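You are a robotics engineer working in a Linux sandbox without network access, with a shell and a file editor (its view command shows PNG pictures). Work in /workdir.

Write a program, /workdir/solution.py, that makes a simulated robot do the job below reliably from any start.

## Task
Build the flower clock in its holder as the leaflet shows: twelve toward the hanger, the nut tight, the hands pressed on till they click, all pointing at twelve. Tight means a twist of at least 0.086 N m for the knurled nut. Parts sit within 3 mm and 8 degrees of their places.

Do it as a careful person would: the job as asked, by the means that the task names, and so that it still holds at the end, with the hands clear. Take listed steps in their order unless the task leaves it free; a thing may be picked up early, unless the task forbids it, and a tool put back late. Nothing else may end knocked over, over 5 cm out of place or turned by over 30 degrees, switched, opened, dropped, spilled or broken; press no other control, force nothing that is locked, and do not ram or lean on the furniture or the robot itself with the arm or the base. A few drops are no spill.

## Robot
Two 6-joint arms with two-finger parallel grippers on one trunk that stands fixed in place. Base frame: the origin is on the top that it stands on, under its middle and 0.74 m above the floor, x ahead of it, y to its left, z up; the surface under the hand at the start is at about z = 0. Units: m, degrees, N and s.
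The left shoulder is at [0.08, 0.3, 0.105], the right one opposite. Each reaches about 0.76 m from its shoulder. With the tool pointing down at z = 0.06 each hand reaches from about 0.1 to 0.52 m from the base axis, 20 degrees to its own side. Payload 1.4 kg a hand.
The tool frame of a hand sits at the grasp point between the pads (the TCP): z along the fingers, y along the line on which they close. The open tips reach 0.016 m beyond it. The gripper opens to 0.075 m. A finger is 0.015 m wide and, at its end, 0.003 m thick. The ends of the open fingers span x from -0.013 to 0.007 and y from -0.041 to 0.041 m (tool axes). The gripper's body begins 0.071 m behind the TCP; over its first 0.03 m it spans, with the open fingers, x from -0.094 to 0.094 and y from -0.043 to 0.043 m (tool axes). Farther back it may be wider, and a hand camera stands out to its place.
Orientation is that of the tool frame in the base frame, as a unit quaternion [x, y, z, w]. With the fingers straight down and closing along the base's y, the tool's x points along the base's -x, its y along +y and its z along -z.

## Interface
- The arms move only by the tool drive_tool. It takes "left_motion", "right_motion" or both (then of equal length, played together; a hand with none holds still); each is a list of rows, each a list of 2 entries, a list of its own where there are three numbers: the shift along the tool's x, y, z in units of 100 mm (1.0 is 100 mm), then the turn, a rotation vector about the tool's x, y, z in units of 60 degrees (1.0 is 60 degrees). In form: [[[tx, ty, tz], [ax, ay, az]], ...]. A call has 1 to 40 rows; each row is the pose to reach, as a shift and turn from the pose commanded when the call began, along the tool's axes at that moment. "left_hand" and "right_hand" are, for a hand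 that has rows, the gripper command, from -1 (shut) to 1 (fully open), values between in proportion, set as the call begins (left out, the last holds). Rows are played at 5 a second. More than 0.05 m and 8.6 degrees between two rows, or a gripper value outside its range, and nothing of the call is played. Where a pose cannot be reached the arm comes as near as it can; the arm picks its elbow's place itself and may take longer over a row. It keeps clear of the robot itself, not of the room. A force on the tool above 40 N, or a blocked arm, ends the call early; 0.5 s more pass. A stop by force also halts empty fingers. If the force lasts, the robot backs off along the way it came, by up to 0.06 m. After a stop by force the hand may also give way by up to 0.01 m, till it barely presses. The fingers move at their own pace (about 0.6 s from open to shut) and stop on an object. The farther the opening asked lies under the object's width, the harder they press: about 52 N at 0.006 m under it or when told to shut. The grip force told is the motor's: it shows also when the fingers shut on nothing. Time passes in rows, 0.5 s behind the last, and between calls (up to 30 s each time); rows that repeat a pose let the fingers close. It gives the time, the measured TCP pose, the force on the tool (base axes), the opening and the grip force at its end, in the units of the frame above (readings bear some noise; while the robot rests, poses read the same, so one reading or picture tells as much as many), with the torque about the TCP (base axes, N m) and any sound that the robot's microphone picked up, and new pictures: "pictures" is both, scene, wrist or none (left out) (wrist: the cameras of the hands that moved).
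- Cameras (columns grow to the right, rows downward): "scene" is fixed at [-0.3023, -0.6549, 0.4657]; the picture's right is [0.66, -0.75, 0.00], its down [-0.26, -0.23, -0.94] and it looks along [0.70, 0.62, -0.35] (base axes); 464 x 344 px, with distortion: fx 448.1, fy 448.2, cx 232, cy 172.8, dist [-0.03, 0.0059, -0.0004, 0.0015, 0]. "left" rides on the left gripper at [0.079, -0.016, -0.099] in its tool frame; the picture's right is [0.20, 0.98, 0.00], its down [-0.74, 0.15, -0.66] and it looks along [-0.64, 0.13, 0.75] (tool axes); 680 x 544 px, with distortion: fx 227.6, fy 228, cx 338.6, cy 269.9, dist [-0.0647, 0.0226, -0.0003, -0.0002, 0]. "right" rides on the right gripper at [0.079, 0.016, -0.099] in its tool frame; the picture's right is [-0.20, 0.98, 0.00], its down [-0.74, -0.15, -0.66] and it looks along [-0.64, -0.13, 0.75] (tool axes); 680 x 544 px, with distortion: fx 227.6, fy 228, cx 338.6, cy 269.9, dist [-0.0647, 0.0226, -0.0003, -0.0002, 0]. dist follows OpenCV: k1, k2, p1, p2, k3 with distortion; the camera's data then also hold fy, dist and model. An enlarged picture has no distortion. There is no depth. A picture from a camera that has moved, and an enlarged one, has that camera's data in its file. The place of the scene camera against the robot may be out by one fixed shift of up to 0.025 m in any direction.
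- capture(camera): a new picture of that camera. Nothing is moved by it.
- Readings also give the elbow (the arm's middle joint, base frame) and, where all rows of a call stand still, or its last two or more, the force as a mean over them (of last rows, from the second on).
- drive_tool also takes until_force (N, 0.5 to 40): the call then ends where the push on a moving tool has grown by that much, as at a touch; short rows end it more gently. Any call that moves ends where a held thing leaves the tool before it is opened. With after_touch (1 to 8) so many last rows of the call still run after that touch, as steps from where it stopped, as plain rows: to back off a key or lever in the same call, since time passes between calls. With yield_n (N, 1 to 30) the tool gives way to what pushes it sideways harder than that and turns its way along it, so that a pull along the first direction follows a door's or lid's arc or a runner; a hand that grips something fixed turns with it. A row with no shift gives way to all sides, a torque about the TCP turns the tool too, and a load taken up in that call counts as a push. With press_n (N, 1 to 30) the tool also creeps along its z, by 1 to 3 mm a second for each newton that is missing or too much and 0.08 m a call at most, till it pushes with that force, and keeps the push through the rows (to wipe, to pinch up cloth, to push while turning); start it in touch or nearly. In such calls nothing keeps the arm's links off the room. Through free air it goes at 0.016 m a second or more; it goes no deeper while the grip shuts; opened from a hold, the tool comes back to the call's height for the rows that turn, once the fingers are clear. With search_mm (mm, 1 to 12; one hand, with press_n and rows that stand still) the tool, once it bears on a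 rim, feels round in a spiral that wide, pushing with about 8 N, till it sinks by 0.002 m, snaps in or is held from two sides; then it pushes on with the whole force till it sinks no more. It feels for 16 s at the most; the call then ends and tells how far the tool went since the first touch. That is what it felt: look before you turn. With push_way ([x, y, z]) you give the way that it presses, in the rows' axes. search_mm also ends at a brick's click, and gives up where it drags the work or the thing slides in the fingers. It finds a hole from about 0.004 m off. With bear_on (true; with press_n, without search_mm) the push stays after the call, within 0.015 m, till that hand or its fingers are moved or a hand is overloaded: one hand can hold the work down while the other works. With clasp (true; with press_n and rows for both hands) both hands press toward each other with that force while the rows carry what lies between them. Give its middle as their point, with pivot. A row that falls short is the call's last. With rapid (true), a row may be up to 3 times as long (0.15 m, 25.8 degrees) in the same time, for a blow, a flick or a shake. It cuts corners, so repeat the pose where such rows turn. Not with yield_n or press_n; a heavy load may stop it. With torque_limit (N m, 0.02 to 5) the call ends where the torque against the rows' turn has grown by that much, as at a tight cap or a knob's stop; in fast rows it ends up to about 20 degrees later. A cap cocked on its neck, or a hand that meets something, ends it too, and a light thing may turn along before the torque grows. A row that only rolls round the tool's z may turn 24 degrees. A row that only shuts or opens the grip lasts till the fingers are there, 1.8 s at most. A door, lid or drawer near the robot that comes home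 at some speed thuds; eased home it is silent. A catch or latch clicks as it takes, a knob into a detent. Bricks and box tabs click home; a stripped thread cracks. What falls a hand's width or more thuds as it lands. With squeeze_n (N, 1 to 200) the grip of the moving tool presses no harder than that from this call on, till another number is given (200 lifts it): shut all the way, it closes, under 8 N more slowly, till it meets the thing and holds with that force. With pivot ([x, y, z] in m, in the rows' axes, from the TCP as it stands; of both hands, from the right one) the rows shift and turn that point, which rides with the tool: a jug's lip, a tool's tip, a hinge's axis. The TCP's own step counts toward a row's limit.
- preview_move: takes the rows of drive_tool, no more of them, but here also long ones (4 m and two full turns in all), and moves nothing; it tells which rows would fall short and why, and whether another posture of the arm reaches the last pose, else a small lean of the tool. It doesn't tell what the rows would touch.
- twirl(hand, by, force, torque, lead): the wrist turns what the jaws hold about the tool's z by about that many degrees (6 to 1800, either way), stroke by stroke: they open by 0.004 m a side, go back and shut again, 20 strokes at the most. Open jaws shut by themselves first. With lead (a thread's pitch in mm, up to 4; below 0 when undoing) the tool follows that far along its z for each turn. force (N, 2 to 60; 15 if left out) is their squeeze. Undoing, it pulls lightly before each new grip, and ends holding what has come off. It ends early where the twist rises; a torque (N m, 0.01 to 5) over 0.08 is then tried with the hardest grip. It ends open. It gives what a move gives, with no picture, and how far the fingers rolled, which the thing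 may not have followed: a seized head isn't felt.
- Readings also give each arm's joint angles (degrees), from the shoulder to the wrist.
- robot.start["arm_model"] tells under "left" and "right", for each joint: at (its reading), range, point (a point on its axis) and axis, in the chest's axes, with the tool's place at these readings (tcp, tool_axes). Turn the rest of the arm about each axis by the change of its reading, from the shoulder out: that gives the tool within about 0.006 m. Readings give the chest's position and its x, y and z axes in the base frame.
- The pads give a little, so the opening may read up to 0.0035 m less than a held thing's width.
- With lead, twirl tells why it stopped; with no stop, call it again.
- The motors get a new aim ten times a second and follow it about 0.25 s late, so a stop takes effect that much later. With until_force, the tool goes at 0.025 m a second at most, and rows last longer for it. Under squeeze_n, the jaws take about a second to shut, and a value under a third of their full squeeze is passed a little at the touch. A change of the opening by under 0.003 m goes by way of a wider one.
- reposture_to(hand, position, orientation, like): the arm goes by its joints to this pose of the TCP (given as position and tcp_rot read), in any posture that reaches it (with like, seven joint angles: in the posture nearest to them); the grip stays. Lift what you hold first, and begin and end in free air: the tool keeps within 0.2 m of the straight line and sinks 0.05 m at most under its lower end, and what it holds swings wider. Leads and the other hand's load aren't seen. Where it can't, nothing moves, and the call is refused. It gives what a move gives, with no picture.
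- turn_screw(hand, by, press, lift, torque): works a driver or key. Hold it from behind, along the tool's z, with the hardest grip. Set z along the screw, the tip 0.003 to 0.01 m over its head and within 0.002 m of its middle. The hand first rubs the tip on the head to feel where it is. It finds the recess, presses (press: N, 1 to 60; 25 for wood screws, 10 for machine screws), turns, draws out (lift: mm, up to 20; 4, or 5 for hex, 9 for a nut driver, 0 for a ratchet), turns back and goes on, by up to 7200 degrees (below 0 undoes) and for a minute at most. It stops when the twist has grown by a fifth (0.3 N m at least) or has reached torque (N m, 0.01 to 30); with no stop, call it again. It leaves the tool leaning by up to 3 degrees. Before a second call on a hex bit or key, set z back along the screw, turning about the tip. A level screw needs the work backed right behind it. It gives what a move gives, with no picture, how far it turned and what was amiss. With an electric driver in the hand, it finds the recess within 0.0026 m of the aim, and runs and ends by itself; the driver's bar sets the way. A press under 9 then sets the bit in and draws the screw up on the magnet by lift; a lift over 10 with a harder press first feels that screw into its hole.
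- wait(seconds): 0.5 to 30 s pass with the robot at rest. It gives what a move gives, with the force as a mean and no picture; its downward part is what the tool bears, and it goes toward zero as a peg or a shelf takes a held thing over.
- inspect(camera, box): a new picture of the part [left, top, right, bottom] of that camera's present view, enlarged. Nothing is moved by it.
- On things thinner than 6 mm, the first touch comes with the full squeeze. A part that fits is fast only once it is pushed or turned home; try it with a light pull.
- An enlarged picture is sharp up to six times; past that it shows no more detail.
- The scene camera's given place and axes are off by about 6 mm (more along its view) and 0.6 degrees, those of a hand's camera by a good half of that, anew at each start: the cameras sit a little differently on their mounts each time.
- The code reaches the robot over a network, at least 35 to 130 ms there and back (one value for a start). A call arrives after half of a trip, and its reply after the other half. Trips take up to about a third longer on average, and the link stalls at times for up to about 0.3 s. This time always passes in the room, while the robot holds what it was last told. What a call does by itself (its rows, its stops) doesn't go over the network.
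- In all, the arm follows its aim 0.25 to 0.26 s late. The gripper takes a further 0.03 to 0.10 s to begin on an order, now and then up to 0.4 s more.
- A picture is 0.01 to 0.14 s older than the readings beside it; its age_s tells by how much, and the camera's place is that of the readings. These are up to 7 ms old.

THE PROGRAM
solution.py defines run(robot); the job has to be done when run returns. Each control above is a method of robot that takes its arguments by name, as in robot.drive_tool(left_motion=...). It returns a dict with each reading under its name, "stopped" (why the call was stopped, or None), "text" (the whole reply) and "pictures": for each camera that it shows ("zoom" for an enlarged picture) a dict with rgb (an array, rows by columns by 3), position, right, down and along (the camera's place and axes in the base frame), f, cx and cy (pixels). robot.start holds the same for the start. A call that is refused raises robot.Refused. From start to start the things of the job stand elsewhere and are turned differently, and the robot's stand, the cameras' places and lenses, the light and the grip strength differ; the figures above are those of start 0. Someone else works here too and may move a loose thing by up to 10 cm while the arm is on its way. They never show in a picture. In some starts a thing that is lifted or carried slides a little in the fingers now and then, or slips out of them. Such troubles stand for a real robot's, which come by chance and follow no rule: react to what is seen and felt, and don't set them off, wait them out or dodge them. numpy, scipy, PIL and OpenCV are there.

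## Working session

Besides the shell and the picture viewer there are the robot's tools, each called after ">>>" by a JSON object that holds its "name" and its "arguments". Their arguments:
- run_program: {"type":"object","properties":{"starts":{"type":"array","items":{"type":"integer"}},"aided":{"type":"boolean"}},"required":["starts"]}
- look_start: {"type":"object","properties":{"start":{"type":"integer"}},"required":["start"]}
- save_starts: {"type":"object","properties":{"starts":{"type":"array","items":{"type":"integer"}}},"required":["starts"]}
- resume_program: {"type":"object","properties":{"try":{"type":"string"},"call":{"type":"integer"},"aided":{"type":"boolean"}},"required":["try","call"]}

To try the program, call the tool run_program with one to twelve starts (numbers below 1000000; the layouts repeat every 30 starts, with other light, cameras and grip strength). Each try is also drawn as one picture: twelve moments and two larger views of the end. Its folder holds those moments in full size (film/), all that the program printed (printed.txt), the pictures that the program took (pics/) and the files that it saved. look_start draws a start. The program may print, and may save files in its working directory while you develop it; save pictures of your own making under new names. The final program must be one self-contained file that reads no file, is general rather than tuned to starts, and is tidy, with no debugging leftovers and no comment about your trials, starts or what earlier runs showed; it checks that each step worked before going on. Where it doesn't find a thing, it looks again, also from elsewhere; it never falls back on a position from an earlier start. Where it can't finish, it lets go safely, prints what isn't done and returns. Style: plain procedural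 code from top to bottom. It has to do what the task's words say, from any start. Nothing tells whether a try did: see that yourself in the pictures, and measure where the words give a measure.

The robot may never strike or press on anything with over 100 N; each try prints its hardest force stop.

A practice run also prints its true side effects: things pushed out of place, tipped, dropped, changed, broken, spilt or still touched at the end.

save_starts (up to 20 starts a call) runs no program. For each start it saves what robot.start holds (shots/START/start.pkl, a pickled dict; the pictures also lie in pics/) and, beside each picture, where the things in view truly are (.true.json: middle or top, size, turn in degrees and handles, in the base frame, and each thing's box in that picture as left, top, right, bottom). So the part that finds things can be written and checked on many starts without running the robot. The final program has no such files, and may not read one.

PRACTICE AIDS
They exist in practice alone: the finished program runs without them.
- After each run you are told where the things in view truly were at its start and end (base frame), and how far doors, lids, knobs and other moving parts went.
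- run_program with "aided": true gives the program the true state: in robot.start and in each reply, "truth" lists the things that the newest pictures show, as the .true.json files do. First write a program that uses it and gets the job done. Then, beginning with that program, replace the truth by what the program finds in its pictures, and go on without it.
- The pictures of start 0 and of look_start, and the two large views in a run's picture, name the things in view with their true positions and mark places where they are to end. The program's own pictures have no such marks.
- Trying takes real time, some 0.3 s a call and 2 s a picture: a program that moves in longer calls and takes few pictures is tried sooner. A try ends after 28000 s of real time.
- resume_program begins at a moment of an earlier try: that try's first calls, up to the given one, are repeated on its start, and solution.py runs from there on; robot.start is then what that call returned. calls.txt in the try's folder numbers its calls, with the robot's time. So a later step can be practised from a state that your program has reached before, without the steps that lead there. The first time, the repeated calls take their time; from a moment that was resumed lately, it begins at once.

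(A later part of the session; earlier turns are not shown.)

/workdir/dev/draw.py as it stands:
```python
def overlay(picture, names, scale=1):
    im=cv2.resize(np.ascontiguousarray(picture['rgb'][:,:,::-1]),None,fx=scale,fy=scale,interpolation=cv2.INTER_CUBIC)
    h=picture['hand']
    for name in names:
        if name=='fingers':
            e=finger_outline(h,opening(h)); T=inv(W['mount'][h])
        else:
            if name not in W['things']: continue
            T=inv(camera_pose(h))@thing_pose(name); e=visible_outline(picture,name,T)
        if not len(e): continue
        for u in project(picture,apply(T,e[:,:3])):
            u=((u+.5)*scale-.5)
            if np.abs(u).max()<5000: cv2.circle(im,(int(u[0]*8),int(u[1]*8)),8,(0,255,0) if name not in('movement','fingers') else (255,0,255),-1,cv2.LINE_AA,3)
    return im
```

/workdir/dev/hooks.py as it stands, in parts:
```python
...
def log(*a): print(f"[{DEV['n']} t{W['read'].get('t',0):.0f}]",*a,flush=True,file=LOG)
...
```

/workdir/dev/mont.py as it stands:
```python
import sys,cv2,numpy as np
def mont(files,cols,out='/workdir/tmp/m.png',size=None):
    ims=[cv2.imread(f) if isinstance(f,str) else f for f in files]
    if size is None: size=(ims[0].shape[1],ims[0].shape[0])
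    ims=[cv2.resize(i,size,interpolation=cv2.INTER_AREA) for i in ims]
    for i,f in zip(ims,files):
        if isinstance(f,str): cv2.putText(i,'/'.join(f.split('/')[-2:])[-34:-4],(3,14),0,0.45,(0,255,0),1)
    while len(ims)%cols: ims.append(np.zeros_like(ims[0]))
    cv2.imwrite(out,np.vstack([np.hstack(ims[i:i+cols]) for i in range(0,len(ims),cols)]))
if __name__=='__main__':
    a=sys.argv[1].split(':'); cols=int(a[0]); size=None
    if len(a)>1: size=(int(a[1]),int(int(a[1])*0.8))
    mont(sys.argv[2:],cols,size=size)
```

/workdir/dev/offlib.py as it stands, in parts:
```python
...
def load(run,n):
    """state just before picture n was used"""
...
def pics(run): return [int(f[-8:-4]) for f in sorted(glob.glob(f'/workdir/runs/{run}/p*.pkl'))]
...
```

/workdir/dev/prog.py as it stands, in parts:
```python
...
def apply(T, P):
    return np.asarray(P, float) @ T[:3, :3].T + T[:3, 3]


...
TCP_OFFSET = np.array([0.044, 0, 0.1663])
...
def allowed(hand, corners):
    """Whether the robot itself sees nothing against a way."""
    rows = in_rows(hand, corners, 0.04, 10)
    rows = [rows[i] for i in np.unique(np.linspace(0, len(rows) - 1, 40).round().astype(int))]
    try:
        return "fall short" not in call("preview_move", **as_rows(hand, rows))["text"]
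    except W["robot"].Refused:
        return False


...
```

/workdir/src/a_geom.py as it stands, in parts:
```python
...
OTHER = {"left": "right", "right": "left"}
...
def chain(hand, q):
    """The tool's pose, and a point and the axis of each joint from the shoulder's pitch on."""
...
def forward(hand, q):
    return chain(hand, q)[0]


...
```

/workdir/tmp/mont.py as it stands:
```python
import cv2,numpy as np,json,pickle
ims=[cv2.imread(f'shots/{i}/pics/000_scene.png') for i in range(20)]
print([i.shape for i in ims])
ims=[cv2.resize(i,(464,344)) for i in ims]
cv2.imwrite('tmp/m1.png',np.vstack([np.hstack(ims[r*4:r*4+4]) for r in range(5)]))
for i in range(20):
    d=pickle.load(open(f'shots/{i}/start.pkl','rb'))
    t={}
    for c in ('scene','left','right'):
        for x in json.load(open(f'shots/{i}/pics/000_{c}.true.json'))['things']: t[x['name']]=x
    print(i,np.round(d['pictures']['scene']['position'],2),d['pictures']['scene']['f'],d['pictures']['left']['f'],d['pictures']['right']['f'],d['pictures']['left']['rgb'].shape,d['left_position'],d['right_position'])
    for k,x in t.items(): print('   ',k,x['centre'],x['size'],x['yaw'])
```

```bash
cd /workdir; cat dev/hooks.py dev/s2.py dev/s3.py dev/lg.sh; grep -h 'meet the other arm' runs/019_start72/log.txt | head -5 | cut -c1-400
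```

```text
# ======== development hooks ========
import pickle, time, os, re, traceback
np.set_printoptions(precision=2,suppress=True,linewidth=220)
exec(open('/workdir/dev/draw.py').read())
DEV={'n':0,'pic':None,'names':[],'k':0,'stage':'','t0':time.time(),'truth':{},'data':[]}
U=np.r_[[1000]*3,[57.296]*3]
LOG=open('log.txt','a')
def log(*a): print(f"[{DEV['n']} t{W['read'].get('t',0):.0f}]",*a,flush=True,file=LOG)
_call=call
def call(control,**k):
    r=_call(control,**k); DEV['n']+=1
    for t in r.get('truth',[]) or []: DEV['truth'][t['name']]=t
    txt=r.get('text','')
    extra=[l for l in txt.splitlines() if re.search('sound|hear|click|thud|crack|reach|stop|short|clear',l,re.I)]
    if (extra and extra!=['every row is in reach']) or r.get('stopped'): log('CALL',control,[e[:110] for e in extra] or r.get('stopped'))
    return r
def flush_pic():
    p=DEV['pic']
    if p is not None and DEV['names']:
        im=DEV['im']; cv2.putText(im,' '.join(DEV['names']),(3,538),0,.5,(0,255,255),1)
        cv2.imwrite(f"v{DEV['picn']:04d}.jpg",im,[1,88]); log('  pic',DEV['picn'],p['hand'][0],f"x{p['zoom']:.1f}",' '.join(DEV['names']))
    DEV['pic']=None; DEV['names']=[]
_prepared=prepared
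def prepared(hand,picture):
    flush_pic(); p=_prepared(hand,picture); DEV['pic']=p; DEV['picn']=DEV['n']; DEV['drawn']=[]
    p['state']=dict(read={k:v for k,v in W['read'].items() if k not in('pictures','text')},x=W['x'].copy(),P=W['P'].astype(np.float64).copy() if DEV.get('keep') else None,things={k:dict(v) for k,v in W['things'].items()},mount=dict(W['mount']))
    if DEV.get('keep'):
        pickle.dump({k:v for k,v in p.items() if k!='image'},open(f"p{DEV['n']:04d}.pkl",'wb'))
    return p
_sighting=sighting
def sighting(picture,name):
    r=_sighting(picture,name); DEV["shares"].append(r[0].mean()); return r
_see=see
def see(picture,name,*a,**k):
    DEV['shares']=[]; ok=_see(picture,name,*a,**k); sh=DEV['shares']
    if (max(sh)>0 or name in PARTS) and picture is DEV['pic']:
        DEV['names'].append(f"{SHORT(name)}{'+' if ok else '-'}"+'/'.join(f'{s*100:.0f}' for s in (sh if len(sh)<5 else sh[:3]+[max(sh[3:])]))); DEV['drawn'].append(name)
        DEV['im']=overlay(picture,DEV['drawn'])
    return ok
def SHORT(n): return {'dial board':'dB','hands board':'hB','holder':'H','movement':'M'}.get(n) or (n.split()[0 if n in POINTER else 1][:4])
def rel(name,to='movement'):
    T=inv(thing_pose(to))@thing_pose(name); return f"xyz{T[:3,3]*1000} yaw{yaw_of(T):.1f} tilt{tilt_of(T):.1f}"
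def status():
    out=[]
    for h in SIDE:
        n=held_by(h)
        if n: out.append(f"{SHORT(n)} {rel(n)} inhand{in_hand(h,n)[:3,3]*1000} spin{np.degrees(np.arcsin(in_hand(h,n)[1,0])):.0f} w{opening(h)*1000:.1f}")
    return ' '.join(out)
def traced(fn,show=lambda a,r:''):
    def f(*a,**k):
        n0=DEV['n']; r=fn(*a,**k); flush_pic()
        log(fn.__name__,*[x for x in a if isinstance(x,str)],f"({DEV['n']-n0} calls)",'->',r if isinstance(r,(bool,np.bool_,str,tuple,float,np.floating)) and 'array' not in str(r) else '',show(a,r),status()); return r
    f.__name__=fn.__name__
    return f
trim=traced(trim,lambda a,r:f"miss{(apply(tool_pose(a[0]),a[1])-a[2])*1000}")
move=traced(move,lambda a,r:f"miss{(tool_pose(a[0])[:3,3]-a[1][:3,3])*1000} rot{to_vector(inv(a[1])@tool_pose(a[0]))[3:]/DEG}")
sink=traced(sink,lambda a,r:f"dz{(apply(tool_pose(a[0]),a[1])[2]-a[2])*1000:.1f} lag{W['command'][a[0]]-read_joints(a[0])}")
choose_top_grip=traced(choose_top_grip,lambda a,r:r and f"{r[0]} lean{180-tilt_of(r[1]):.0f} yaw{wrap(yaw_of(r[1])+180):.0f}")
choose_turner=traced(choose_turner,lambda a,r:r)
for _n in 'travel lift nut_height choose_side_grip best_placing_ find_loose find_near study_dial find_fixture set_opening study study_shaft search dial_turn nut_stroke swing turn_dial wiggle free_spot set_down'.split():
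    if _n in globals(): globals()[_n]=traced(globals()[_n])
let_go=traced(let_go,lambda a,r:rel(a[1]) if a[1] in W['things'] else '')
def checkpoint(tag):
    import json
    flush_pic(); call('wait',seconds=0.5); S={k:v for k,v in W.items() if k!='robot'}
    pickle.dump((S,DEV['n']),open(f'ck_{tag}.pkl','wb')); log('=== CHECKPOINT',tag,'call',DEV['n'],f"real {time.time()-DEV['t0']:.0f}s")
    json.dump([W['read']['t'],list(map(float,W['read']['left_position'])),list(map(float,W['read']['right_position']))],open(f'ck_{tag}.json','w'))
    print(f"{tag}@{DEV['n']}",end=' ')
def restore(robot,path=None):
    import json,glob
    if path is None:
        r=robot.start; d=lambda v:abs(v[0]-r['t'])*0.001+np.abs(np.array(v[1])-r['left_position']).max()+np.abs(np.array(v[2])-r['right_position']).max()
        path=min(glob.glob('/workdir/runs/*/ck_*.json'),key=lambda f:d(json.load(open(f))))[:-4]+'pkl'
    S,n=pickle.load(open(path,'rb')); W.clear(); W.update(S); W['robot']=robot; DEV['n']=n
    if 'left_position' in robot.start:
        log('restored',path,'drift',*[ (np.array(robot.start[h+'_position'])-W['read'][h+'_position'])*1000 for h in SIDE]); W['read']=robot.start
    return os.path.basename(path)[3:-4]
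def guarded(f):
    try: f()
    except Exception as e: flush_pic(); traceback.print_exc(file=LOG); print('EXC',repr(e))
    flush_pic(); LOG.flush()

def tr(*names):
    out=[]
    for n in names:
        t=DEV['truth'].get(n)
        if t: out.append(f"{n}: c{np.array(t['centre'])*1000} z{t['foot_top_z']} yaw{t['yaw']} tilt{t['tilt']} "+str({k:v for k,v in t.items() if k not in('name','centre','size','yaw','tilt','foot_top_z','box')} or ''))
    log('   TRUTH',' | '.join(out))

_play=play
def play(hand,path,*a,**k):
    q0=read_joints(hand); r=_play(hand,path,*a,**k)
    with open('plays.txt','a') as f: print(DEV['n'],hand,len(path),*np.round(np.r_[q0,read_joints(hand),W['command'][hand],W['read'][hand+'_ft_force'],W['read'][hand+'_moment']],3),file=f)
    return r

_lose=lose
def lose(name,why,hand=None):
    log('MISHAP',name,why); tr(name); _lose(name,why,hand)
_put_on=put_on
def put_on(name):
    try: _put_on(name)
    finally: log('STEP',name,name in W['things'] and rel(name),repr(W['heard'])); tr(name)
    if name in (SPACER,NUT): checkpoint(SHORT(name))
_nut_stroke=nut_stroke
def nut_stroke(turner,*a):
    r=_nut_stroke(turner,*a); log('   STROKE',a,r,f"q6 {read_joints(turner['hand'])[5]:.0f}",rel(NUT)); tr(NUT,DIAL); return r
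_screw_nut=screw_nut
def screw_nut():
    try: _screw_nut()
    finally: log('STEP screw',rel(NUT),rel(DIAL)); tr(NUT,DIAL)
    checkpoint('tight')
_let_go=let_go
def let_go(hand,name):
    _let_go(hand,name); tr(name)
_loosen=loosen
def loosen(name):
    log('LOOSEN',name,rel(name)); r=_loosen(name); log('LOOSENED',W['heard']); tr(name,'clock movement'); return r
watch=traced(watch)
_Unf=Unfinished.__init__
def _init(self,*a): log('UNFINISHED',*a); Exception.__init__(self,*a)
Unfinished.__init__=_init
_run=run
def run(robot):
    DEV['keep']=True
    def job():
        _run(robot); log('END'); 
        if all(sits(n,SEAT[n]) for n in POINTER) and DEV.get('extra'): DEV['extra']()
    guarded(job)

_lose=lose
def lose(name,why,hand=None):
    log('MISHAP',name,why); tr(name); _lose(name,why,hand)
_put_on=put_on
def put_on(name):
    try: _put_on(name)
    finally: log('STEP',name,name in W['things'] and rel(name),repr(W['heard'])); tr(name)
    if name in (SPACER,NUT): checkpoint(SHORT(name))
_nut_stroke=nut_stroke
def nut_stroke(turner,*a):
    r=_nut_stroke(turner,*a); log('   STROKE',a,r,f"q6 {read_joints(turner['hand'])[5]:.0f}",rel(NUT)); tr(NUT,DIAL); return r
_screw_nut=screw_nut
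def screw_nut():
    try: _screw_nut()
    finally: log('STEP screw',rel(NUT),rel(DIAL)); tr(NUT,DIAL)
    checkpoint('tight')
_let_go=let_go
def let_go(hand,name):
    _let_go(hand,name); tr(name)
_loosen=loosen
def loosen(name):
    log('LOOSEN',name,rel(name)); r=_loosen(name); log('LOOSENED',W['heard']); tr(name,'clock movement'); return r
watch=traced(watch)
_Unf=Unfinished.__init__
def _init(self,*a): log('UNFINISHED',*a); Exception.__init__(self,*a)
Unfinished.__init__=_init
_run=run
def run(robot):
    DEV['keep']=True
    def job():
        _run(robot); log('END'); 
        if all(sits(n,SEAT[n]) for n in POINTER) and DEV.get('extra'): DEV['extra']()
    guarded(job)

def extra():
    name='second hand'; tr(*POINTER,DIAL); print('ALL SIT',end=' ')
    if int(W['robot'].start['left_position'][2]*1e4)%2: return
    try: fit_hand(name)
    except Mishap as m: log('TURNED',m)
    log('TURNED',W['heard']); tr(*POINTER,DIAL); print('loosen trial',W['heard'],done(name))
    for h in SIDE: park(h)
DEV['extra']=extra
#!/bin/bash
# lg.sh run from to
awk -v a=$2 -v b=$3 '{n=substr($1,2)+0; if(substr($1,1,1)=="[") ok=(n>=a&&n<=b); if(ok) print}' /workdir/runs/$1/log.txt | grep -v 'set_opening\|  File\|\^\^' | sed 's/ t[0-9]*\]/]/; s/  */ /g; s/np.float64//g; s/np.int64//g; s/ ([0-9] calls)//; s/steel //; s/rubber //; s/dial spacer/spacer/; s/brass //; s/knurled //; s/flowered //; s/ right/ R/; s/ left/ L/' | cut -c1-${4:-200}
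[526 t790] CALL drive_tool ['right hand out of reach, approached as far as the arm can: row 3 (row 3: the arm would meet the other arm; sho']
[534 t797] CALL drive_tool ['right hand out of reach, approached as far as the arm can: row 2 (row 2: the arm would meet the other arm; sho']
[537 t805] CALL drive_tool ['right hand out of reach, approached as far as the arm can: row 2 (row 2: the arm would meet the other arm; sho']
[540 t812] CALL drive_tool ['right hand out of reach, approached as far as the arm can: row 3 (row 3: the arm would meet the other arm; sho']
[549 t826] CALL drive_tool ['right hand out of reach, approached as far as the arm can: row 3 (row 3: the arm would meet the other arm; sho']
```

```bash
cd /workdir; dev/lg.sh 019_start72 499 545 190; echo; dev/lg.sh 019_start63 595 700 190 | tail -32
```

```text
[503] travel R -> 
[505] pic 504 r x1.0 H+58 hB+72 dial-0 hour+97
[505] pic 505 r x4.7 hour+100
[505] study R hour hand -> True 
[506] move R -> miss[-1.23 -0.05 -1.99] rot[-0.09 0.77 0.48] 
[508] pic 507 r x1.0 H-23 hB+94 dial-0 hour+95
[508] pic 508 r x4.2 hour+96
[508] study R hour hand -> True 
[509] move R -> miss[-0.08 -0.37 -1.04] rot[0.18 0. 0.09] 
[510] pic 510 r x4.1 hour+96
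[510] study R hour hand -> True 
[510] trim R -> True miss[-0.3 -0.36 -0.16] 
[513] pic 513 r x4.1 hour+95
[513] study R hour hand -> True 
[514] move R -> miss[-1.39 -0.3 0.99] rot[ 0. -0.22 -0. ] hour xyz[ -27.23 -283.65 40.55] yaw5.9 tilt0.1 inhand[-0.29 0.07 18.25] spin0 w11.2
[514] lift R -> hour xyz[ -27.23 -283.65 40.55] yaw5.9 tilt0.1 inhand[-0.29 0.07 18.25] spin0 w11.2
[517] travel R -> hour xyz[ -1.35 -0.32 105.38] yaw1.4 tilt3.2 inhand[-0.29 0.07 18.25] spin0 w11.3
[520] watch L -> True hour xyz[ -1.24 -0.15 105.79] yaw1.1 tilt3.2 inhand[-0.29 0.07 18.25] spin0 w11.3
[522] pic 521 r x1.0 H+77 M-39 dB+93 hB+75 dial+84
[522] pic 522 r x4.3 nut+87 M+94 hour+95
[522] study_shaft R hour hand -> True hour xyz[ -1.29 0.1 107.14] yaw1.1 tilt3.0 inhand[-0.26 0.07 18.24] spin0 w11.3
[524] pic 523 l x1.0 H+78 M+58 dB+100 hB+68 dial+76
[524] pic 524 l x5.4 nut+89 M+86 hour+72/90
[524] study_shaft L hour hand -> True hour xyz[ -1.65 0.11 106.83] yaw0.1 tilt3.5 inhand[ 0.14 0.07 18.43] spin-1 w11.3
[525] trim R -> True miss[-0.23 -0.58 0.61] hour xyz[ -0.3 -0.71 107.44] yaw-0.1 tilt3.6 inhand[ 0.14 0.07 18.43] spin-1 w11.3
[526] CALL drive_tool ['right hand out of reach, approached as far as the arm can: row 3 (row 3: the arm would meet the other arm; sho']
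[527] sink R -> False dz17.8 lag[-0.05 -0.03 0.11 -0.09 -0.01 -0.05] hour xyz[ -0.1 -0.28 107.34] yaw-0.0 tilt3.7 inhand[ 0.14 0.07 18.43] spin-1 w11.3
[529] pic 528 r x1.0 H+74 M-22 dB+85 hB+68 dial+72
[529] pic 529 r x4.3 nut+74 M+83 hour+94
[529] study_shaft R hour hand -> True hour xyz[ -0.6 0.03 107.73] yaw1.0 tilt3.2 inhand[ 0.16 0.12 17.63] spin-0 w11.3
[531] pic 530 l x1.0 H+58 M-33 dB+100 hB-29 dial+78
[531] pic 531 l x5.3 nut+94 M+92 hour+81/81/96
[531] study_shaft L hour hand -> True hour xyz[ -0.87 0.06 106.76] yaw1.2 tilt4.8 inhand[ 0.6 0.11 18.54] spin0 w11.3
[533] trim R -> True miss[-0.28 -0.19 -0.09] hour xyz[ -0.37 -0.33 106.67] yaw1.0 tilt4.8 inhand[ 0.6 0.11 18.54] spin0 w11.3
[534] CALL drive_tool ['right hand out of reach, approached as far as the arm can: row 2 (row 2: the arm would meet the other arm; sho']
[535] sink R -> False dz24.5 lag[-0.01 0.08 -0.04 0.05 0.08 -0.01] hour xyz[ -0.54 0.48 106.55] yaw1.2 tilt4.9 inhand[ 0.6 0.11 18.54] spin0 w11.3
[536] wiggle R -> hour xyz[ -0.86 0.35 106.56] yaw1.2 tilt4.8 inhand[ 0.6 0.11 18.54] spin0 w11.3
[537] CALL drive_tool ['right hand out of reach, approached as far as the arm can: row 2 (row 2: the arm would meet the other arm; sho']
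[538] sink R -> False dz24.6 lag[ 0.01 0.01 0.05 -0.06 0. 0.01] hour xyz[ -0.77 0.15 106.56] yaw1.2 tilt4.8 inhand[ 0.6 0.11 18.54] spin0 w11.3
[539] wiggle R -> hour xyz[ -0.87 -0.47 106.77] yaw1.1 tilt4.7 inhand[ 0.6 0.11 18.54] spin0 w11.3
[540] CALL drive_tool ['right hand out of reach, approached as far as the arm can: row 3 (row 3: the arm would meet the other arm; sho']
[541] sink R -> False dz24.7 lag[ 0.03 0.08 -0.05 0.06 0.08 0.03] hour xyz[ -0.87 -0.44 106.67] yaw1.2 tilt4.8 inhand[ 0.6 0.11 18.54] spin0 w11.3
[542] pic 542 r x4.3 nut+83 M+94 hour+91
[542] study_shaft R hour hand -> True hour xyz[ -0.45 -0.45 107.47] yaw1.0 tilt3.0 inhand[ 0.05 0.12 17.78] spin-0 w11.3
[543] pic 543 l x5.3 nut+89 M+92 hour+79/75/75/85
[543] study_shaft L hour hand -> True hour xyz[ -0.72 -0.45 107.71] yaw1.0 tilt3.0 inhand[ 0.24 0.14 17.54] spin-0 w11.3
[544] move R -> miss[-1.21 -1.42 -4.53] rot[ 0.45 0.33 -0.03] hour xyz[ -2.03 -2.01 101.45] yaw0.9 tilt2.5 inhand[ 0.24 0.14 17.54] spin-0 w11.3
[544] lift R -> hour xyz[ -2.03 -2.01 101.45] yaw0.9 tilt2.5 inhand[ 0.24 0.14 17.54] spin-0 w11.3

[645] study R second hand -> True 
[646] move R -> miss[ 0.6 -1.39 1.06] rot[ 0.44 -0.19 -0.1 ] 
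[647] pic 647 r x3.7 seco+95
[647] study R second hand -> True 
[649] trim R -> True miss[ 0.34 -0.1 -0.55] 
[652] pic 652 r x3.7 seco+73/85/88/96
[652] study R second hand -> True 
[653] move R -> miss[-0.86 -0.05 -1.04] rot[-0.02 0.24 0.14] seco xyz[ 5.05 -437.7 39.36] yaw21.6 tilt2.2 inhand[ 2.82 -0.05 18.57] spin-1 w11.3
[653] lift R -> seco xyz[ 5.05 -437.7 39.36] yaw21.6 tilt2.2 inhand[ 2.82 -0.05 18.57] spin-1 w11.3
[658] travel R -> seco xyz[ -2.67 2.65 108.31] yaw2.3 tilt1.4 inhand[ 2.82 -0.05 18.57] spin-1 w10.8
[661] watch L -> True seco xyz[ -2.24 1.93 108.54] yaw1.9 tilt1.4 inhand[ 2.82 -0.05 18.57] spin-1 w10.8
[663] pic 662 r x1.0 H+64 dB+97 hB+90 dial+78
[663] pic 663 r x4.5 nut+65 hour+55 minu+75 seco+60/58/60/94
[663] study_shaft R second hand -> True seco xyz[ -2.98 4.28 108.99] yaw29.2 tilt3.5 inhand[ 3.18 -0.13 18.1 ] spin26 w10.8
[665] pic 664 l x1.0 H+63 dB+84 hB-43 dial+63
[665] pic 665 l x4.3 nut+83 hour+76 minu+86 seco+41/56/44/59
[665] study_shaft L second hand -> True seco xyz[ -3.19 4.29 108.46] yaw29.6 tilt3.2 inhand[ 3.58 -0.13 18.47] spin26 w10.8
[665] UNFINISHED the R arm can't reach where it has to go
[665] STEP second hand xyz[ -3.19 4.29 108.46] yaw29.6 tilt3.2 ''
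[665] TRUTH second hand: c[371. 104. 112.] z[0.109, 0.116] yaw-62.0 tilt2 
[668] travel L -> seco xyz[ -2.66 4.71 108.75] yaw29.6 tilt3.3 inhand[ 3.58 -0.13 18.47] spin26 w10.8
[668] choose_top_grip second hand -> R lean25 yaw0 seco xyz[ -2.66 4.71 108.75] yaw29.6 tilt3.3 inhand[ 3.58 -0.13 18.47] spin26 w10.8
[668] free_spot R second hand -> seco xyz[ -2.66 4.71 108.75] yaw29.6 tilt3.3 inhand[ 3.58 -0.13 18.47] spin26 w10.8
[671] travel R -> seco xyz[-116.43 -2.98 24.31] yaw59.7 tilt0.4 inhand[ 3.58 -0.13 18.47] spin26 w10.8
[673] pic 672 r x1.0 H+75 dB+69 hB+59 dial-52
[673] move R -> miss[ 1.19 -1.84 0.99] rot[ 0.21 -0.05 -0.27] seco xyz[-113.7 -1.96 6.12] yaw60.1 tilt0.3 inhand[ 3.58 -0.13 18.47] spin26 w10.8
[676] sink R -> False dz3.2 lag[-0.04 1.72 -0.15 0.2 0.07 -0.05] seco xyz[-114.51 -2.92 0.36] yaw60.1 tilt0.9 inhand[ 3.58 -0.13 18.47] spin26 w10.8
[679] move R -> miss[ 0.55 -0.97 -3.7 ] rot[ 0.33 0.48 -0.02] 
[679] lift R -> 
[679] set_down R second hand (11 calls) -> 
[682] travel R -> 
[682] END
```

```bash
cd /workdir; for s in 62 65 67 68 69 72 73 75 76; do echo "== $s: $(grep 'meet the other arm' runs/019_start$s/log.txt | sed 's/ t[0-9]*\] CALL//; s/\[.*row [0-9]* (//' | awk '{print $1,$2}' | tr -d '[' | sed 's/drive_tool/d/;s/preview_move/p/' | tr '\n' ',' | cut -c1-400)"; grep -h 'STEP.*hand' runs/019_start$s/log.txt | cut -c1-140; done; cat runs/019_start72/calls.txt | sed -n '524,528p' | cut -c1-600
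```

```text
== 62: row 1:,row 2:,row 2:,row 2:,row 2:,row 1:,row 1:,row 1:,row 2:,row 3:,row 1:,row 1:,row 1:,row 2:,row 1:,row 1:,row 3:,row 2:,row 2:,row 2:,row 2:,row 2:,
[631 t874] STEP hour hand xyz[ 0.   -0.01 80.15] yaw-2.4 tilt0.3 'heard: snap'
[911 t1179] STEP minute hand xyz[ 0.02 -0.09 85.26] yaw1.5 tilt0.1 'heard: snap'
[972 t1259] STEP second hand xyz[ 0.03  0.03 90.37] yaw0.5 tilt0.2 'heard: snap'
== 65: row 2:,row 2:,row 2:,row 2:,row 2:,row 2:,row 2:,row 2:,row 2:,row 5:,row 2:,row 2:,row 2:,row 2:,row 2:,
[591 t847] STEP hour hand xyz[ 0.02 -0.05 80.07] yaw1.6 tilt0.1 'heard: snap'
[777 t1079] STEP minute hand xyz[ -0.08  -0.85 103.94] yaw-0.3 tilt0.4 ''
== 67: row 17:,603 p,604 p,605 p,606 p,607 p,row 6:,row 1:,row 3:,row 8:,row 2:,row 3:,row 1:,row 2:,row 2:,row 2:,row 3:,row 2:,row 2:,row 2:,row 16:,row 2:,row 3:,row 17:,row 13:,row 13:,row 13:,row 13:,row 20:,851 p,852 p,853 p,854 p,855 p,
[756 t1050] STEP hour hand xyz[-0.   -0.03 80.01] yaw-0.4 tilt0.1 'heard: snap'
[818 t1127] STEP minute hand xyz[ 0.01  0.   85.04] yaw0.4 tilt0.1 'heard: snap'
[1080 t1438] STEP second hand xyz[ 0.   -0.01 89.97] yaw-1.3 tilt0.1 'heard: snapheard: popheard: snapheard: popheard: snap'
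== 68: row 2:,row 2:,row 2:,row 2:,row 2:,row 2:,row 2:,row 2:,row 2:,row 2:,row 2:,row 2:,row 2:,row 3:,row 2:,row 2:,row 2:,row 2:,row 2:,row 2:,
[681 t997] STEP hour hand xyz[  0.21   0.11 110.11] yaw-0.7 tilt3.8 ''
== 69: row 2:,row 2:,row 2:,row 2:,row 2:,row 2:,row 1:,row 2:,row 2:,
[675 t958] STEP hour hand xyz[  1.69  -1.75 105.71] yaw-2.2 tilt2.7 ''
== 72: row 3:,row 2:,row 2:,row 3:,row 3:,row 2:,row 2:,row 2:,row 2:,row 2:,row 2:,row 2:,row 2:,row 2:,row 2:,row 2:,row 2:,row 3:,row 2:,row 2:,row 2:,row 2:,
[663 t967] STEP hour hand xyz[ -0.97  -1.29 102.88] yaw1.1 tilt3.9 ''
== 73: row 1:,row 3:,row 2:,row 2:,row 8:,row 2:,row 2:,row 2:,row 2:,row 2:,row 1:,row 3:,row 2:,row 2:,row 2:,row 3:,row 2:,row 2:,row 1:,row 2:,row 2:,row 3:,row 3:,row 3:,row 2:,row 3:,row 2:,row 2:,row 2:,row 2:,row 3:,row 2:,row 2:,row 3:,row 2:,row 3:,row 3:,row 3:,row 2:,row 2:,row 2:,
[815 t1136] STEP hour hand xyz[ 0.04 -0.16 80.09] yaw0.9 tilt0.2 'heard: snap'
[992 t1355] STEP minute hand xyz[ -0.22  -0.34 109.21] yaw0.1 tilt2.5 ''
== 75: row 19:,568 p,569 p,570 p,571 p,572 p,row 6:,574 p,575 p,row 5:,577 p,578 p,579 p,row 5:,581 p,row 9:,583 p,row 9:,585 p,row 20:,658 p,659 p,660 p,661 p,662 p,664 p,665 p,row 21:,727 p,728 p,729 p,730 p,731 p,row 1:,row 3:,row 2:,row 3:,row 2:,row 2:,row 2:,row 2:,row 2:,row 2:,row 2:,
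[627 t908] STEP hour hand xyz[-0.    0.   80.11] yaw0.6 tilt0.2 'heard: snap'
[693 t983] STEP minute hand xyz[ 0.03 -0.   85.29] yaw0.2 tilt0.2 'heard: snap'
[770 t1085] STEP second hand xyz[ 0.02  0.04 90.12] yaw-1.1 tilt0.1 'heard: snap'
== 76: row 6:,row 2:,row 2:,row 3:,row 1:,row 2:,row 2:,row 2:,row 3:,row 1:,row 1:,
[571 t853] STEP hour hand xyz[ 0.03  0.04 80.19] yaw-1.2 tilt0.2 'heard: snap'
[661 t969] STEP minute hand xyz[ 0.04  0.04 85.31] yaw-1.3 tilt0.1 'heard: snap'
[839 t1204] STEP second hand xyz[ 0.01  0.02 90.12] yaw-0.1 tilt0.1 'heard: snap'
524 787.6 s inspect
525 789.1 s drive_tool
526 790.4 s drive_tool
527 791.2 s reposture_to
528 791.3 s capture
```

```bash
cd /workdir; cat dev/offlib.py; cat dev/t_watch.py; grep -n 'def link_balls' -A22 src/b_shapes.py; grep -n 'PALM' src/b_shapes.py | head; grep -n 'def joints_for' -B2 -A14 src/a_geom.py; for r in runs/018_start* runs/019_start*; do echo -n "$r: "; grep -A1 'STEP.*hand ' $r/log.txt | grep TRUTH | sed 's/.*TRUTH //; s/ hand: c\[.*\] z\[/ /; s/, .*\] / /' | tr '\n' ';'; grep 'choose_top_grip.*hand' $r/log.txt | sed 's/.*-> //' | awk '{print $1,$2,$3}' | tr '\n' ';'; echo; done
```

```text
import sys,pickle,time,glob; sys.path.insert(0,'/workdir/dev')
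exec(open('/workdir/dev/prog.py').read()); exec(open('/workdir/dev/draw.py').read())
from mont import mont
np.set_printoptions(precision=2,suppress=True,linewidth=200)
U=np.r_[[1000]*3,[57.296]*3]
def load(run,n):
    """state just before picture n was used"""
    if W.get('_run')!=run:
        W.clear(); W['_run']=run; W['lens']={}
        for f in sorted(glob.glob(f'/workdir/runs/{run}/p*.pkl')):
            p=pickle.load(open(f,'rb'))
            if abs(p['zoom']-1)<1e-6: W['lens'][p['hand']]=p
            if len(W['lens'])==2: break
        W['read']=p['state']['read']; W['heard']=''; W['taken']=set(); W['last place']={}
        start_filter([*FIXTURES,*PARTS]); start_arms()
    p=pickle.load(open(f'/workdir/runs/{run}/p{n:04d}.pkl','rb')); st=p['state']
    W['read']=st['read']; W['x']=st['x'].copy(); W['P']=st['P'].astype(float); W['things']={k:dict(v) for k,v in st['things'].items()}; W['mount']=dict(st['mount'])
    return prepared(p['hand'],p)
def pics(run): return [int(f[-8:-4]) for f in sorted(glob.glob(f'/workdir/runs/{run}/p*.pkl'))]
def rect(p,T,o,ex,ey,w,h,res,grid=1):
    a,b=np.meshgrid(np.arange(w[0],w[1],res),np.arange(h[1],h[0],-res))
    P=(np.array(o)+a[...,None]*np.array(ex)+b[...,None]*np.array(ey))/1000
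    u=project(p,apply(inv(camera_pose(p['hand']))@T,P)).astype(np.float32); im=cv2.remap(p['rgb'],u[...,0],u[...,1],cv2.INTER_CUBIC)[:,:,::-1].copy()
    if grid:
        for v in np.arange(np.ceil(h[0]/grid)*grid,h[1],grid):
            y=int(round((h[1]-v)/res)); big=round(v/grid)%5==0; cv2.line(im,(0,y),(14 if big else 6,y),(0,255,0),1)
            if big: cv2.putText(im,f'{v:g}',(16,y+4),0,.4,(0,255,0),1)
        for v in np.arange(np.ceil(w[0]/grid)*grid,w[1],grid):
            x=int(round((v-w[0])/res)); big=round(v/grid)%5==0; H=im.shape[0]; cv2.line(im,(x,H),(x,H-(14 if big else 6)),(0,255,0),1)
            if big: cv2.putText(im,f'{v:g}',(x-8,H-17),0,.4,(0,255,0),1)
    return im
from offplan import *
import offplan
def put_arm(hand,q,w):
    T=forward(hand,q); r=dict(W['read']); r[hand+'_position']=T[:3,3]; r[hand+'_tcp_rot']=Rotation.from_matrix(T[:3,:3]).as_quat(); r[hand+'_joint angles']=np.insert(q,2,0); r[hand+'_width']=w; W['read']=r
if __name__=='__main__':
  for s in map(int,sys.argv[1:]):
    setup(s); out=[]; t0=time.time()
    for n in PARTS:
        if n in POINTER:
            for h in SIDE: put_arm(h,parked(h),0.075)
            hand,grip=choose_top_grip(n,thing_pose(n),False); e=entry_height(n)
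            put_arm(hand,swung_up(hand,needed_joints(hand,seat_pose(n,0,e)@grip),SHAFT_TIP+.012-e),0.011); suppose(n,hand,inv(grip),np.zeros(6))
            pts=apply(thing_pose(n),SURFACE[n][-5:]+[0,0,MM]); v=viewpoints(OTHER[hand],pts,0.18,0.5)
            if v:
                eye=(v[0]@W['mount'][OTHER[hand]])[:3,3]; d=pts.mean(0)-eye
                out.append(f"{hand[0]}{180-tilt_of(grip):.0f} n{len(v)} hid{hidden(OTHER[hand],pts,eye=eye).sum()} d{np.linalg.norm(d):.2f} hd{np.degrees(np.arctan2(d[1],d[0])):.0f} st{np.degrees(np.arcsin(-d[2]/np.linalg.norm(d))):.0f}")
            else: out.append(f'{hand[0]} NONE')
        if n==DIAL:
            for h in SIDE: put_arm(h,parked(h),0.075)
            _,hand,_,put=choose_side_grip(); grip=side_grip(*put); put_arm(hand,needed_joints(hand,seat_pose(n,0,SHAFT_TIP+.018)@grip),0.001); suppose(n,hand,inv(grip),np.zeros(6))
            pts=apply(thing_pose(DIAL), np.vstack([ring_points(0.055, 0.003, 12), ring_points(0.003, 0.003, 4)])); v=viewpoints(OTHER[hand],pts,0.18,0)
            eye=(v[0]@W['mount'][OTHER[hand]])[:3,3]; d=pts.mean(0)-eye
            out.append(f"D hid{hidden(OTHER[hand],pts,eye=eye).sum()} d{np.linalg.norm(d):.2f} hd{np.degrees(np.arctan2(d[1],d[0])):.0f}/{wrap(yaw_of(v[0])+180):.0f} st{np.degrees(np.arcsin(-d[2]/np.linalg.norm(d))):.0f}")
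        suppose(n,'movement',pose((0,0,SEAT[n])),np.zeros(6))
    print(s,thing_pose('holder')[:2,3]*1000,' | '.join(out),f'{time.time()-t0:.0f}s',flush=True)
97:def link_balls(hand, q):
98-    """Balls that cover an arm: those of its foot and upper arm, and those from the elbow to the wrist."""
99-    shoulder, elbow, wrist, swivel, _ = (p for p, _ in chain(hand, q)[1])
100-    foot = arm_base(hand) * [1, 1, 0.3]
101-    return (balls(np.vstack([foot, np.linspace(shoulder, elbow, 7)]), 0.042),
102-            balls(np.vstack([np.linspace(elbow, wrist, 7), swivel]), 0.04))
103-
104-
105-def finger_corners(width):
106-    return np.vstack([c * [1, s, 1] + [0, s * width / 2, 0] for c in FINGER_PIECES for s in (1, -1)])
107-
108-
109-def line(a, b, n, margin=0.06):
110-    """Points of an outline, each with its direction."""
111-    a, b = np.array(a, float), np.array(b, float)
112-    t = np.linspace(margin, 1 - margin, n)[:, None]
113-    return np.hstack([a + (b - a) * t, np.tile((b - a) / np.linalg.norm(b - a), (n, 1))])
114-
115-
116-def arc(radius, z, start, end, n, at=(0, 0)):
117-    a = start + (end - start) * (np.arange(n) + 0.5) / n
118-    c, s, o = np.cos(a), np.sin(a), np.zeros(n)
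119-    return np.c_[at[0] + radius * c, at[1] + radius * s, o + z, -s, c, o]
87:PALM_SOLID = faces(box_corners((-0.085, -0.047, -0.2), (0.008, 0.047, -0.058)))
88:PALM = [box_corners((-0.094, -0.045, -0.12), (0.01, 0.045, -0.071)), box_corners((-0.08, -0.036, -0.2), (-0.008, 0.036, -0.12)),
90:PALM_SOLIDS = [faces(corners) for corners in PALM]
218-
219-
220:def joints_for(hand, T):
221-    """The joint readings at which the tool truly is at T, or None."""
222-    aim = T
223-    for _ in range(5):
224-        q = inverse(hand, aim)
225-        if q is None:
226-            aim = pose((arm_base(hand) - aim[:3, 3]) * 0.02) @ aim
227-            continue
228-        miss = inv(tool_pose(hand, q)) @ T
229-        aim = aim @ miss
230-    return inverse(hand, aim) if q is not None else None
231-
232-
233-def thing_pose(name, x=None):
234-    thing = W["things"][name]
runs/018_start60: hour 0.08 yaw-89.0 tilt0 ;minute 0.085 yaw-89.0 tilt0 ;second 0.09 yaw-91.0 tilt0 ;right lean10 yaw0;right lean10 yaw0;right lean10 yaw0;left lean10 yaw0;right lean10 yaw0;
runs/018_start61: hour 0.08 yaw-88.0 tilt0 ;minute 0.085 yaw-88.0 tilt0 ;second 0.09 yaw-88.0 tilt0 ;right lean10 yaw0;right lean10 yaw0;right lean10 yaw0;right lean10 yaw0;
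runs/018_start62: hour 0.08 yaw-101.0 tilt0 ;right lean20 yaw0;left lean10 yaw0;left lean10 yaw0;left lean10 yaw0;left lean10 yaw0;
runs/018_start63: hour 0.08 yaw-63.0 tilt0 ;right lean25 yaw0;left lean10 yaw0;left lean10 yaw0;left lean10 yaw0;left lean10 yaw0;
runs/018_start64: hour 0.08 yaw-89.0 tilt0 ;minute 0.085 yaw-89.0 tilt0 ;second 0.09 yaw-89.0 tilt0 ;right lean15 yaw0;right lean15 yaw0;right lean15 yaw0;left lean10 yaw0;
runs/018_start65: hour 0.08 yaw-90.0 tilt0 ;minute 0.085 yaw-91.0 tilt0 ;second 0.09 yaw-82.0 tilt0 ;left lean10 yaw0;left lean20 yaw0;left lean45 yaw0;left lean10 yaw0;left lean10 yaw0;left lean10 yaw0;left lean10 yaw0;
runs/018_start66: hour 0.08 yaw-88.0 tilt0 ;minute 0.085 yaw-90.0 tilt0 ;second 0.09 yaw-90.0 tilt0 ;right lean15 yaw-12;right lean10 yaw12;right lean15 yaw0;left lean10 yaw0;
runs/018_start68: hour 0.08 yaw-113.0 tilt0 ;right lean15 yaw0;left lean10 yaw0;left lean10 yaw0;left lean10 yaw0;left lean10 yaw0;
runs/018_start69: 
runs/018_start70: hour 0.08 yaw-92.0 tilt0 ;minute 0.085 yaw-91.0 tilt0 ;second 0.09 yaw-91.0 tilt0 ;right lean15 yaw0;right lean15 yaw0;right lean10 yaw0;
runs/018_start73: 
runs/018_start76: 
runs/019_start62: hour 0.08 yaw-92.0 tilt0 ;minute 0.085 yaw-88.0 tilt0 ;second 0.09 yaw-89.0 tilt0 ;right lean20 yaw0;right lean20 yaw0;left lean10 yaw0;left lean15 yaw0;right lean20 yaw0;left lean10 yaw0;
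runs/019_start63: hour 0.08 yaw-87.0 tilt0 ;minute 0.085 yaw-88.0 tilt0 ;second 0.109 yaw-62.0 tilt2 ;right lean25 yaw0;right lean25 yaw0;right lean25 yaw0;right lean25 yaw0;
runs/019_start65: hour 0.08 yaw-88.0 tilt0 ;minute 0.103 yaw-90.0 tilt1 ;left lean10 yaw0;left lean20 yaw0;left lean10 yaw0;
runs/019_start67: hour 0.08 yaw-90.0 tilt0 ;minute 0.085 yaw-90.0 tilt0 ;second 0.09 yaw-91.0 tilt0 ;right lean10 yaw0;right lean10 yaw0;right lean5 yaw0;left lean10 yaw0;right lean10 yaw0;
runs/019_start68: hour 0.11 yaw-89.0 tilt3 ;right lean15 yaw0;right lean15 yaw0;
runs/019_start69: hour 0.104 yaw-93.0 tilt4 ;left lean15 yaw0;left lean10 yaw0;
runs/019_start71: hour 0.08 yaw-91.0 tilt0 ;minute 0.085 yaw-90.0 tilt0 ;second 0.09 yaw-91.0 tilt0 ;right lean30 yaw0;right lean30 yaw0;right lean30 yaw0;left lean10 yaw0;
runs/019_start72: hour 0.102 yaw-89.0 tilt2 ;right lean10 yaw0;right lean10 yaw0;
runs/019_start73: hour 0.08 yaw-89.0 tilt0 ;minute 0.108 yaw-89.0 tilt1 ;right lean10 yaw0;left lean10 yaw0;right lean10 yaw0;right lean10 yaw0;
runs/019_start74: hour 0.08 yaw-89.0 tilt0 ;minute 0.085 yaw-91.0 tilt0 ;second 0.09 yaw-91.0 tilt0 ;right lean25 yaw0;right lean25 yaw0;right lean25 yaw0;left lean10 yaw0;
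runs/019_start75: hour 0.08 yaw-90.0 tilt0 ;minute 0.085 yaw-90.0 tilt0 ;second 0.09 yaw-91.0 tilt0 ;right lean10 yaw0;right lean10 yaw0;right lean10 yaw0;right lean10 yaw0;
runs/019_start76: hour 0.08 yaw-91.0 tilt0 ;minute 0.085 yaw-91.0 tilt0 ;second 0.09 yaw-90.0 tilt0 ;left lean10 yaw0;right lean20 yaw0;right lean20 yaw0;left lean10 yaw0;
```

```bash
cd /workdir; sed -n '75,104p' src/b_shapes.py; grep -n 'def chain' -A22 src/a_geom.py; cat > dev/t_guard.py <<'E'
from offlib import *
import re,itertools
def segd(a,b,c,d):
    P=np.linspace(a,b,40); Q=np.linspace(c,d,40); D=np.linalg.norm(P[:,None]-Q,axis=2); i=np.unravel_index(D.argmin(),D.shape); return D.min(),i[0]/39,i[1]/39
def segs(h,q):
    s,e,w,v,_=(p for p,_ in chain(h,q)[1]); T=forward(h,q)
    return {'up':(s,e),'fore':(e,w),'wr':(w,v),'tool':(v,T[:3,3])}
EV=[]
for d in sorted(glob.glob('/workdir/runs/01[6-9]_start*')):
    run=d.split('/')[-1]
    try: L=open(d+'/log.txt').read().splitlines(); PL=[l.split() for l in open(d+'/plays.txt')]
    except Exception: continue
    ev=[int(l[1:].split()[0]) for l in L if 'CALL drive_tool' in l and 'meet the other arm' in l]
    if not ev: continue
    load(run,pics(run)[-1]); last=None
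    for n in ev:
        pl=next(p for p in PL if int(p[0])>=n); h=pl[1]; q=np.array(pl[9:15],float)
        o=[p for p in PL if int(p[0])<n and p[1]!=h][-1]; qo=np.array(o[9:15],float)
        if last is not None and np.abs(qo-last).max()<1: continue
        last=qo; A,B=segs(h,q),segs(OTHER[h],qo)
        ds=sorted((*segd(*A[a],*B[b]),a,b) for a in A for b in B)[:2]
        EV.append((run,n,h,q,qo))
        print(run,n,h[0],' | '.join(f'{a}@{s:.2f}-{b}@{t:.2f} {x*1000:.0f}' for x,s,t,a,b in ds))
pickle.dump(EV,open('/workdir/tmp/guard.pkl','wb'))
E
cd dev; python3 t_guard.py
```

```text
        return [np.vstack([disc_corners(r, 0, HEIGHT[name], (x, y)) for x, y, r in HANGER_CORNERS])]
    pieces = [disc_corners(RADIUS[name], 0, HEIGHT[name])]
    if name in POINTER:
        pieces.append([[x, s * y, z] for x, y in POINTER[name] for s in (1, -1) for z in (0, POINTER_TOP)])
    return pieces


SOLIDS = {name: [faces(c) for c in solids_of(name)] for name in (*FIXTURES, *PARTS)}
FINGER_PIECES = [np.vstack([FINGER[[0, 1, 2, 4, 5]], np.array([[6, 0, -12], [-5, 2.5, 16]]) * MM]),
                 np.vstack([FINGER[[2, 3, 5, 6]], np.array([[6, 0, -11], [8, 0, -60], [8, 27, -56], [8, 20, -72],
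                                                            [-65, 0, -50], [-65, 12, -60]]) * MM])]
FINGER_SOLIDS = {s: [faces(c * [1, s, 1]) for c in FINGER_PIECES] for s in (1, -1)}
PALM_SOLID = faces(box_corners((-0.085, -0.047, -0.2), (0.008, 0.047, -0.058)))
PALM = [box_corners((-0.094, -0.045, -0.12), (0.01, 0.045, -0.071)), box_corners((-0.08, -0.036, -0.2), (-0.008, 0.036, -0.12)),
        box_corners((-0.01, -0.03, -0.125), (0.094, 0.03, -0.084))]
PALM_SOLIDS = [faces(corners) for corners in PALM]


def balls(points, radius):
    return np.c_[points, np.full(len(points), radius)]


def link_balls(hand, q):
    """Balls that cover an arm: those of its foot and upper arm, and those from the elbow to the wrist."""
    shoulder, elbow, wrist, swivel, _ = (p for p, _ in chain(hand, q)[1])
    foot = arm_base(hand) * [1, 1, 0.3]
    return (balls(np.vstack([foot, np.linspace(shoulder, elbow, 7)]), 0.042),
            balls(np.vstack([np.linspace(elbow, wrist, 7), swivel]), 0.04))


107:def chain(hand, q):
108-    """The tool's pose, and a point and the axis of each joint from the shoulder's pitch on."""
109-    s = SIDE[hand]
110-    R = rz(-s * q[0])
111-    p = arm_base(hand) + R @ [0.02, 0, 0]
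112-    joints = [(p, R[:, 1])]
113-    R = R @ ry(q[1])
114-    p = p + R[:, 2] * UPPER_ARM
115-    joints.append((p, R[:, 1]))
116-    R = R @ ry(q[2] - 90)
117-    p = p + R @ FOREARM
118-    joints.append((p, R[:, 1]))
119-    R = R @ ry(q[3])
120-    p = p + R[:, 0] * WRIST
121-    joints.append((p, s * R[:, 2]))
122-    R = R @ rz(s * (q[4] - 90))
123-    joints.append((p, -s * R[:, 0]))
124-    R = R @ rx(-s * q[5]) @ ry(90)
125-    return pose(p + R @ TCP_OFFSET, R), joints
126-
127-
128-def forward(hand, q):
129-    return chain(hand, q)[0]
019_start62 560 r tool@0.46-tool@1.00 167 | wr@1.00-tool@0.56 171
019_start62 690 r tool@0.44-tool@1.00 169 | wr@1.00-tool@0.56 170
019_start62 821 l tool@0.44-tool@1.00 169 | wr@1.00-tool@0.59 171
019_start65 643 l tool@0.64-tool@1.00 148 | wr@1.00-tool@0.44 158
019_start67 600 l tool@1.00-tool@0.56 163 | tool@0.56-wr@1.00 176
019_start67 619 r tool@0.49-tool@1.00 167 | wr@1.00-tool@0.62 175
019_start67 787 l tool@1.00-tool@0.56 164 | tool@0.56-wr@1.00 176
019_start67 850 l tool@1.00-tool@0.49 172 | tool@0.62-wr@1.00 180
019_start68 558 r tool@0.00-tool@0.46 173 | wr@1.00-tool@0.46 173
019_start69 539 l tool@0.62-tool@1.00 154 | wr@1.00-tool@0.46 163
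019_start72 526 r tool@0.62-tool@1.00 162 | wr@1.00-tool@0.49 170
019_start73 587 r tool@0.59-tool@1.00 166 | wr@1.00-tool@0.51 176
019_start73 694 l tool@0.54-tool@1.00 171 | wr@1.00-tool@0.54 179
019_start73 859 r tool@0.59-tool@1.00 166 | wr@1.00-tool@0.49 173
019_start75 565 l tool@1.00-tool@0.51 161 | tool@0.62-wr@1.00 172
019_start75 655 l tool@1.00-tool@0.49 171 | tool@0.59-wr@1.00 178
019_start75 805 r tool@0.46-tool@1.00 166 | wr@1.00-tool@0.62 172
019_start76 525 l tool@0.46-tool@1.00 161 | wr@1.00-tool@0.67 170
019_start76 621 r tool@0.46-tool@1.00 163 | wr@1.00-tool@0.62 169
019_start76 760 r tool@0.56-tool@1.00 164 | wr@1.00-tool@0.56 174
```

```bash
cd /workdir/dev; cat > t_guard2.py <<'E'
from offlib import *
EV=pickle.load(open('/workdir/tmp/guard.pkl','rb')); load(EV[0][0],pics(EV[0][0])[-1]); print(TCP_OFFSET)
res=[]
for a in np.arange(0,0.22,0.01):
  for b in np.arange(a,0.22,0.01):
   for x in (-0.04,-0.02,0,0.02):
    D=[]
    for run,n,h,q,qo in EV:
        P=apply(forward(h,q),np.linspace([x,0,-a],[x,0,-b],12)); Q=apply(forward(OTHER[h],qo),np.linspace([x,0,-a],[x,0,-b],12))
        D.append(np.linalg.norm(P[:,None]-Q,axis=2).min())
    res.append((np.std(D),a,b,x,np.mean(D),np.array(D)*1000))
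for r in sorted(res,key=lambda r:r[0])[:6]: print(np.round(r[:5],4),r[5].round())
E
python3 t_guard2.py
```

```text
[0.04 0.   0.17]
[ 0.01  0.07  0.14 -0.02  0.18] [176. 177. 175. 161. 175. 181. 175. 184. 177. 164. 171. 175. 181. 174. 172. 182. 177. 178. 172. 178.]
[ 0.01  0.07  0.16 -0.02  0.18] [176. 177. 174. 161. 175. 181. 175. 184. 177. 164. 171. 175. 181. 174. 172. 182. 177. 178. 172. 178.]
[ 0.01  0.07  0.18 -0.02  0.18] [176. 177. 174. 161. 175. 181. 175. 184. 177. 164. 171. 175. 182. 174. 172. 182. 177. 178. 172. 178.]
[ 0.01  0.07  0.15 -0.02  0.18] [176. 177. 175. 161. 175. 181. 175. 184. 177. 164. 171. 175. 181. 174. 172. 182. 177. 178. 172. 178.]
[ 0.01  0.07  0.21 -0.02  0.18] [176. 177. 174. 161. 175. 181. 175. 184. 177. 164. 172. 175. 181. 174. 172. 182. 177. 178. 172. 178.]
[ 0.01  0.07  0.17 -0.02  0.18] [176. 177. 174. 161. 175. 181. 175. 184. 177. 164. 171. 175. 181. 174. 172. 182. 177. 178. 172. 178.]
```

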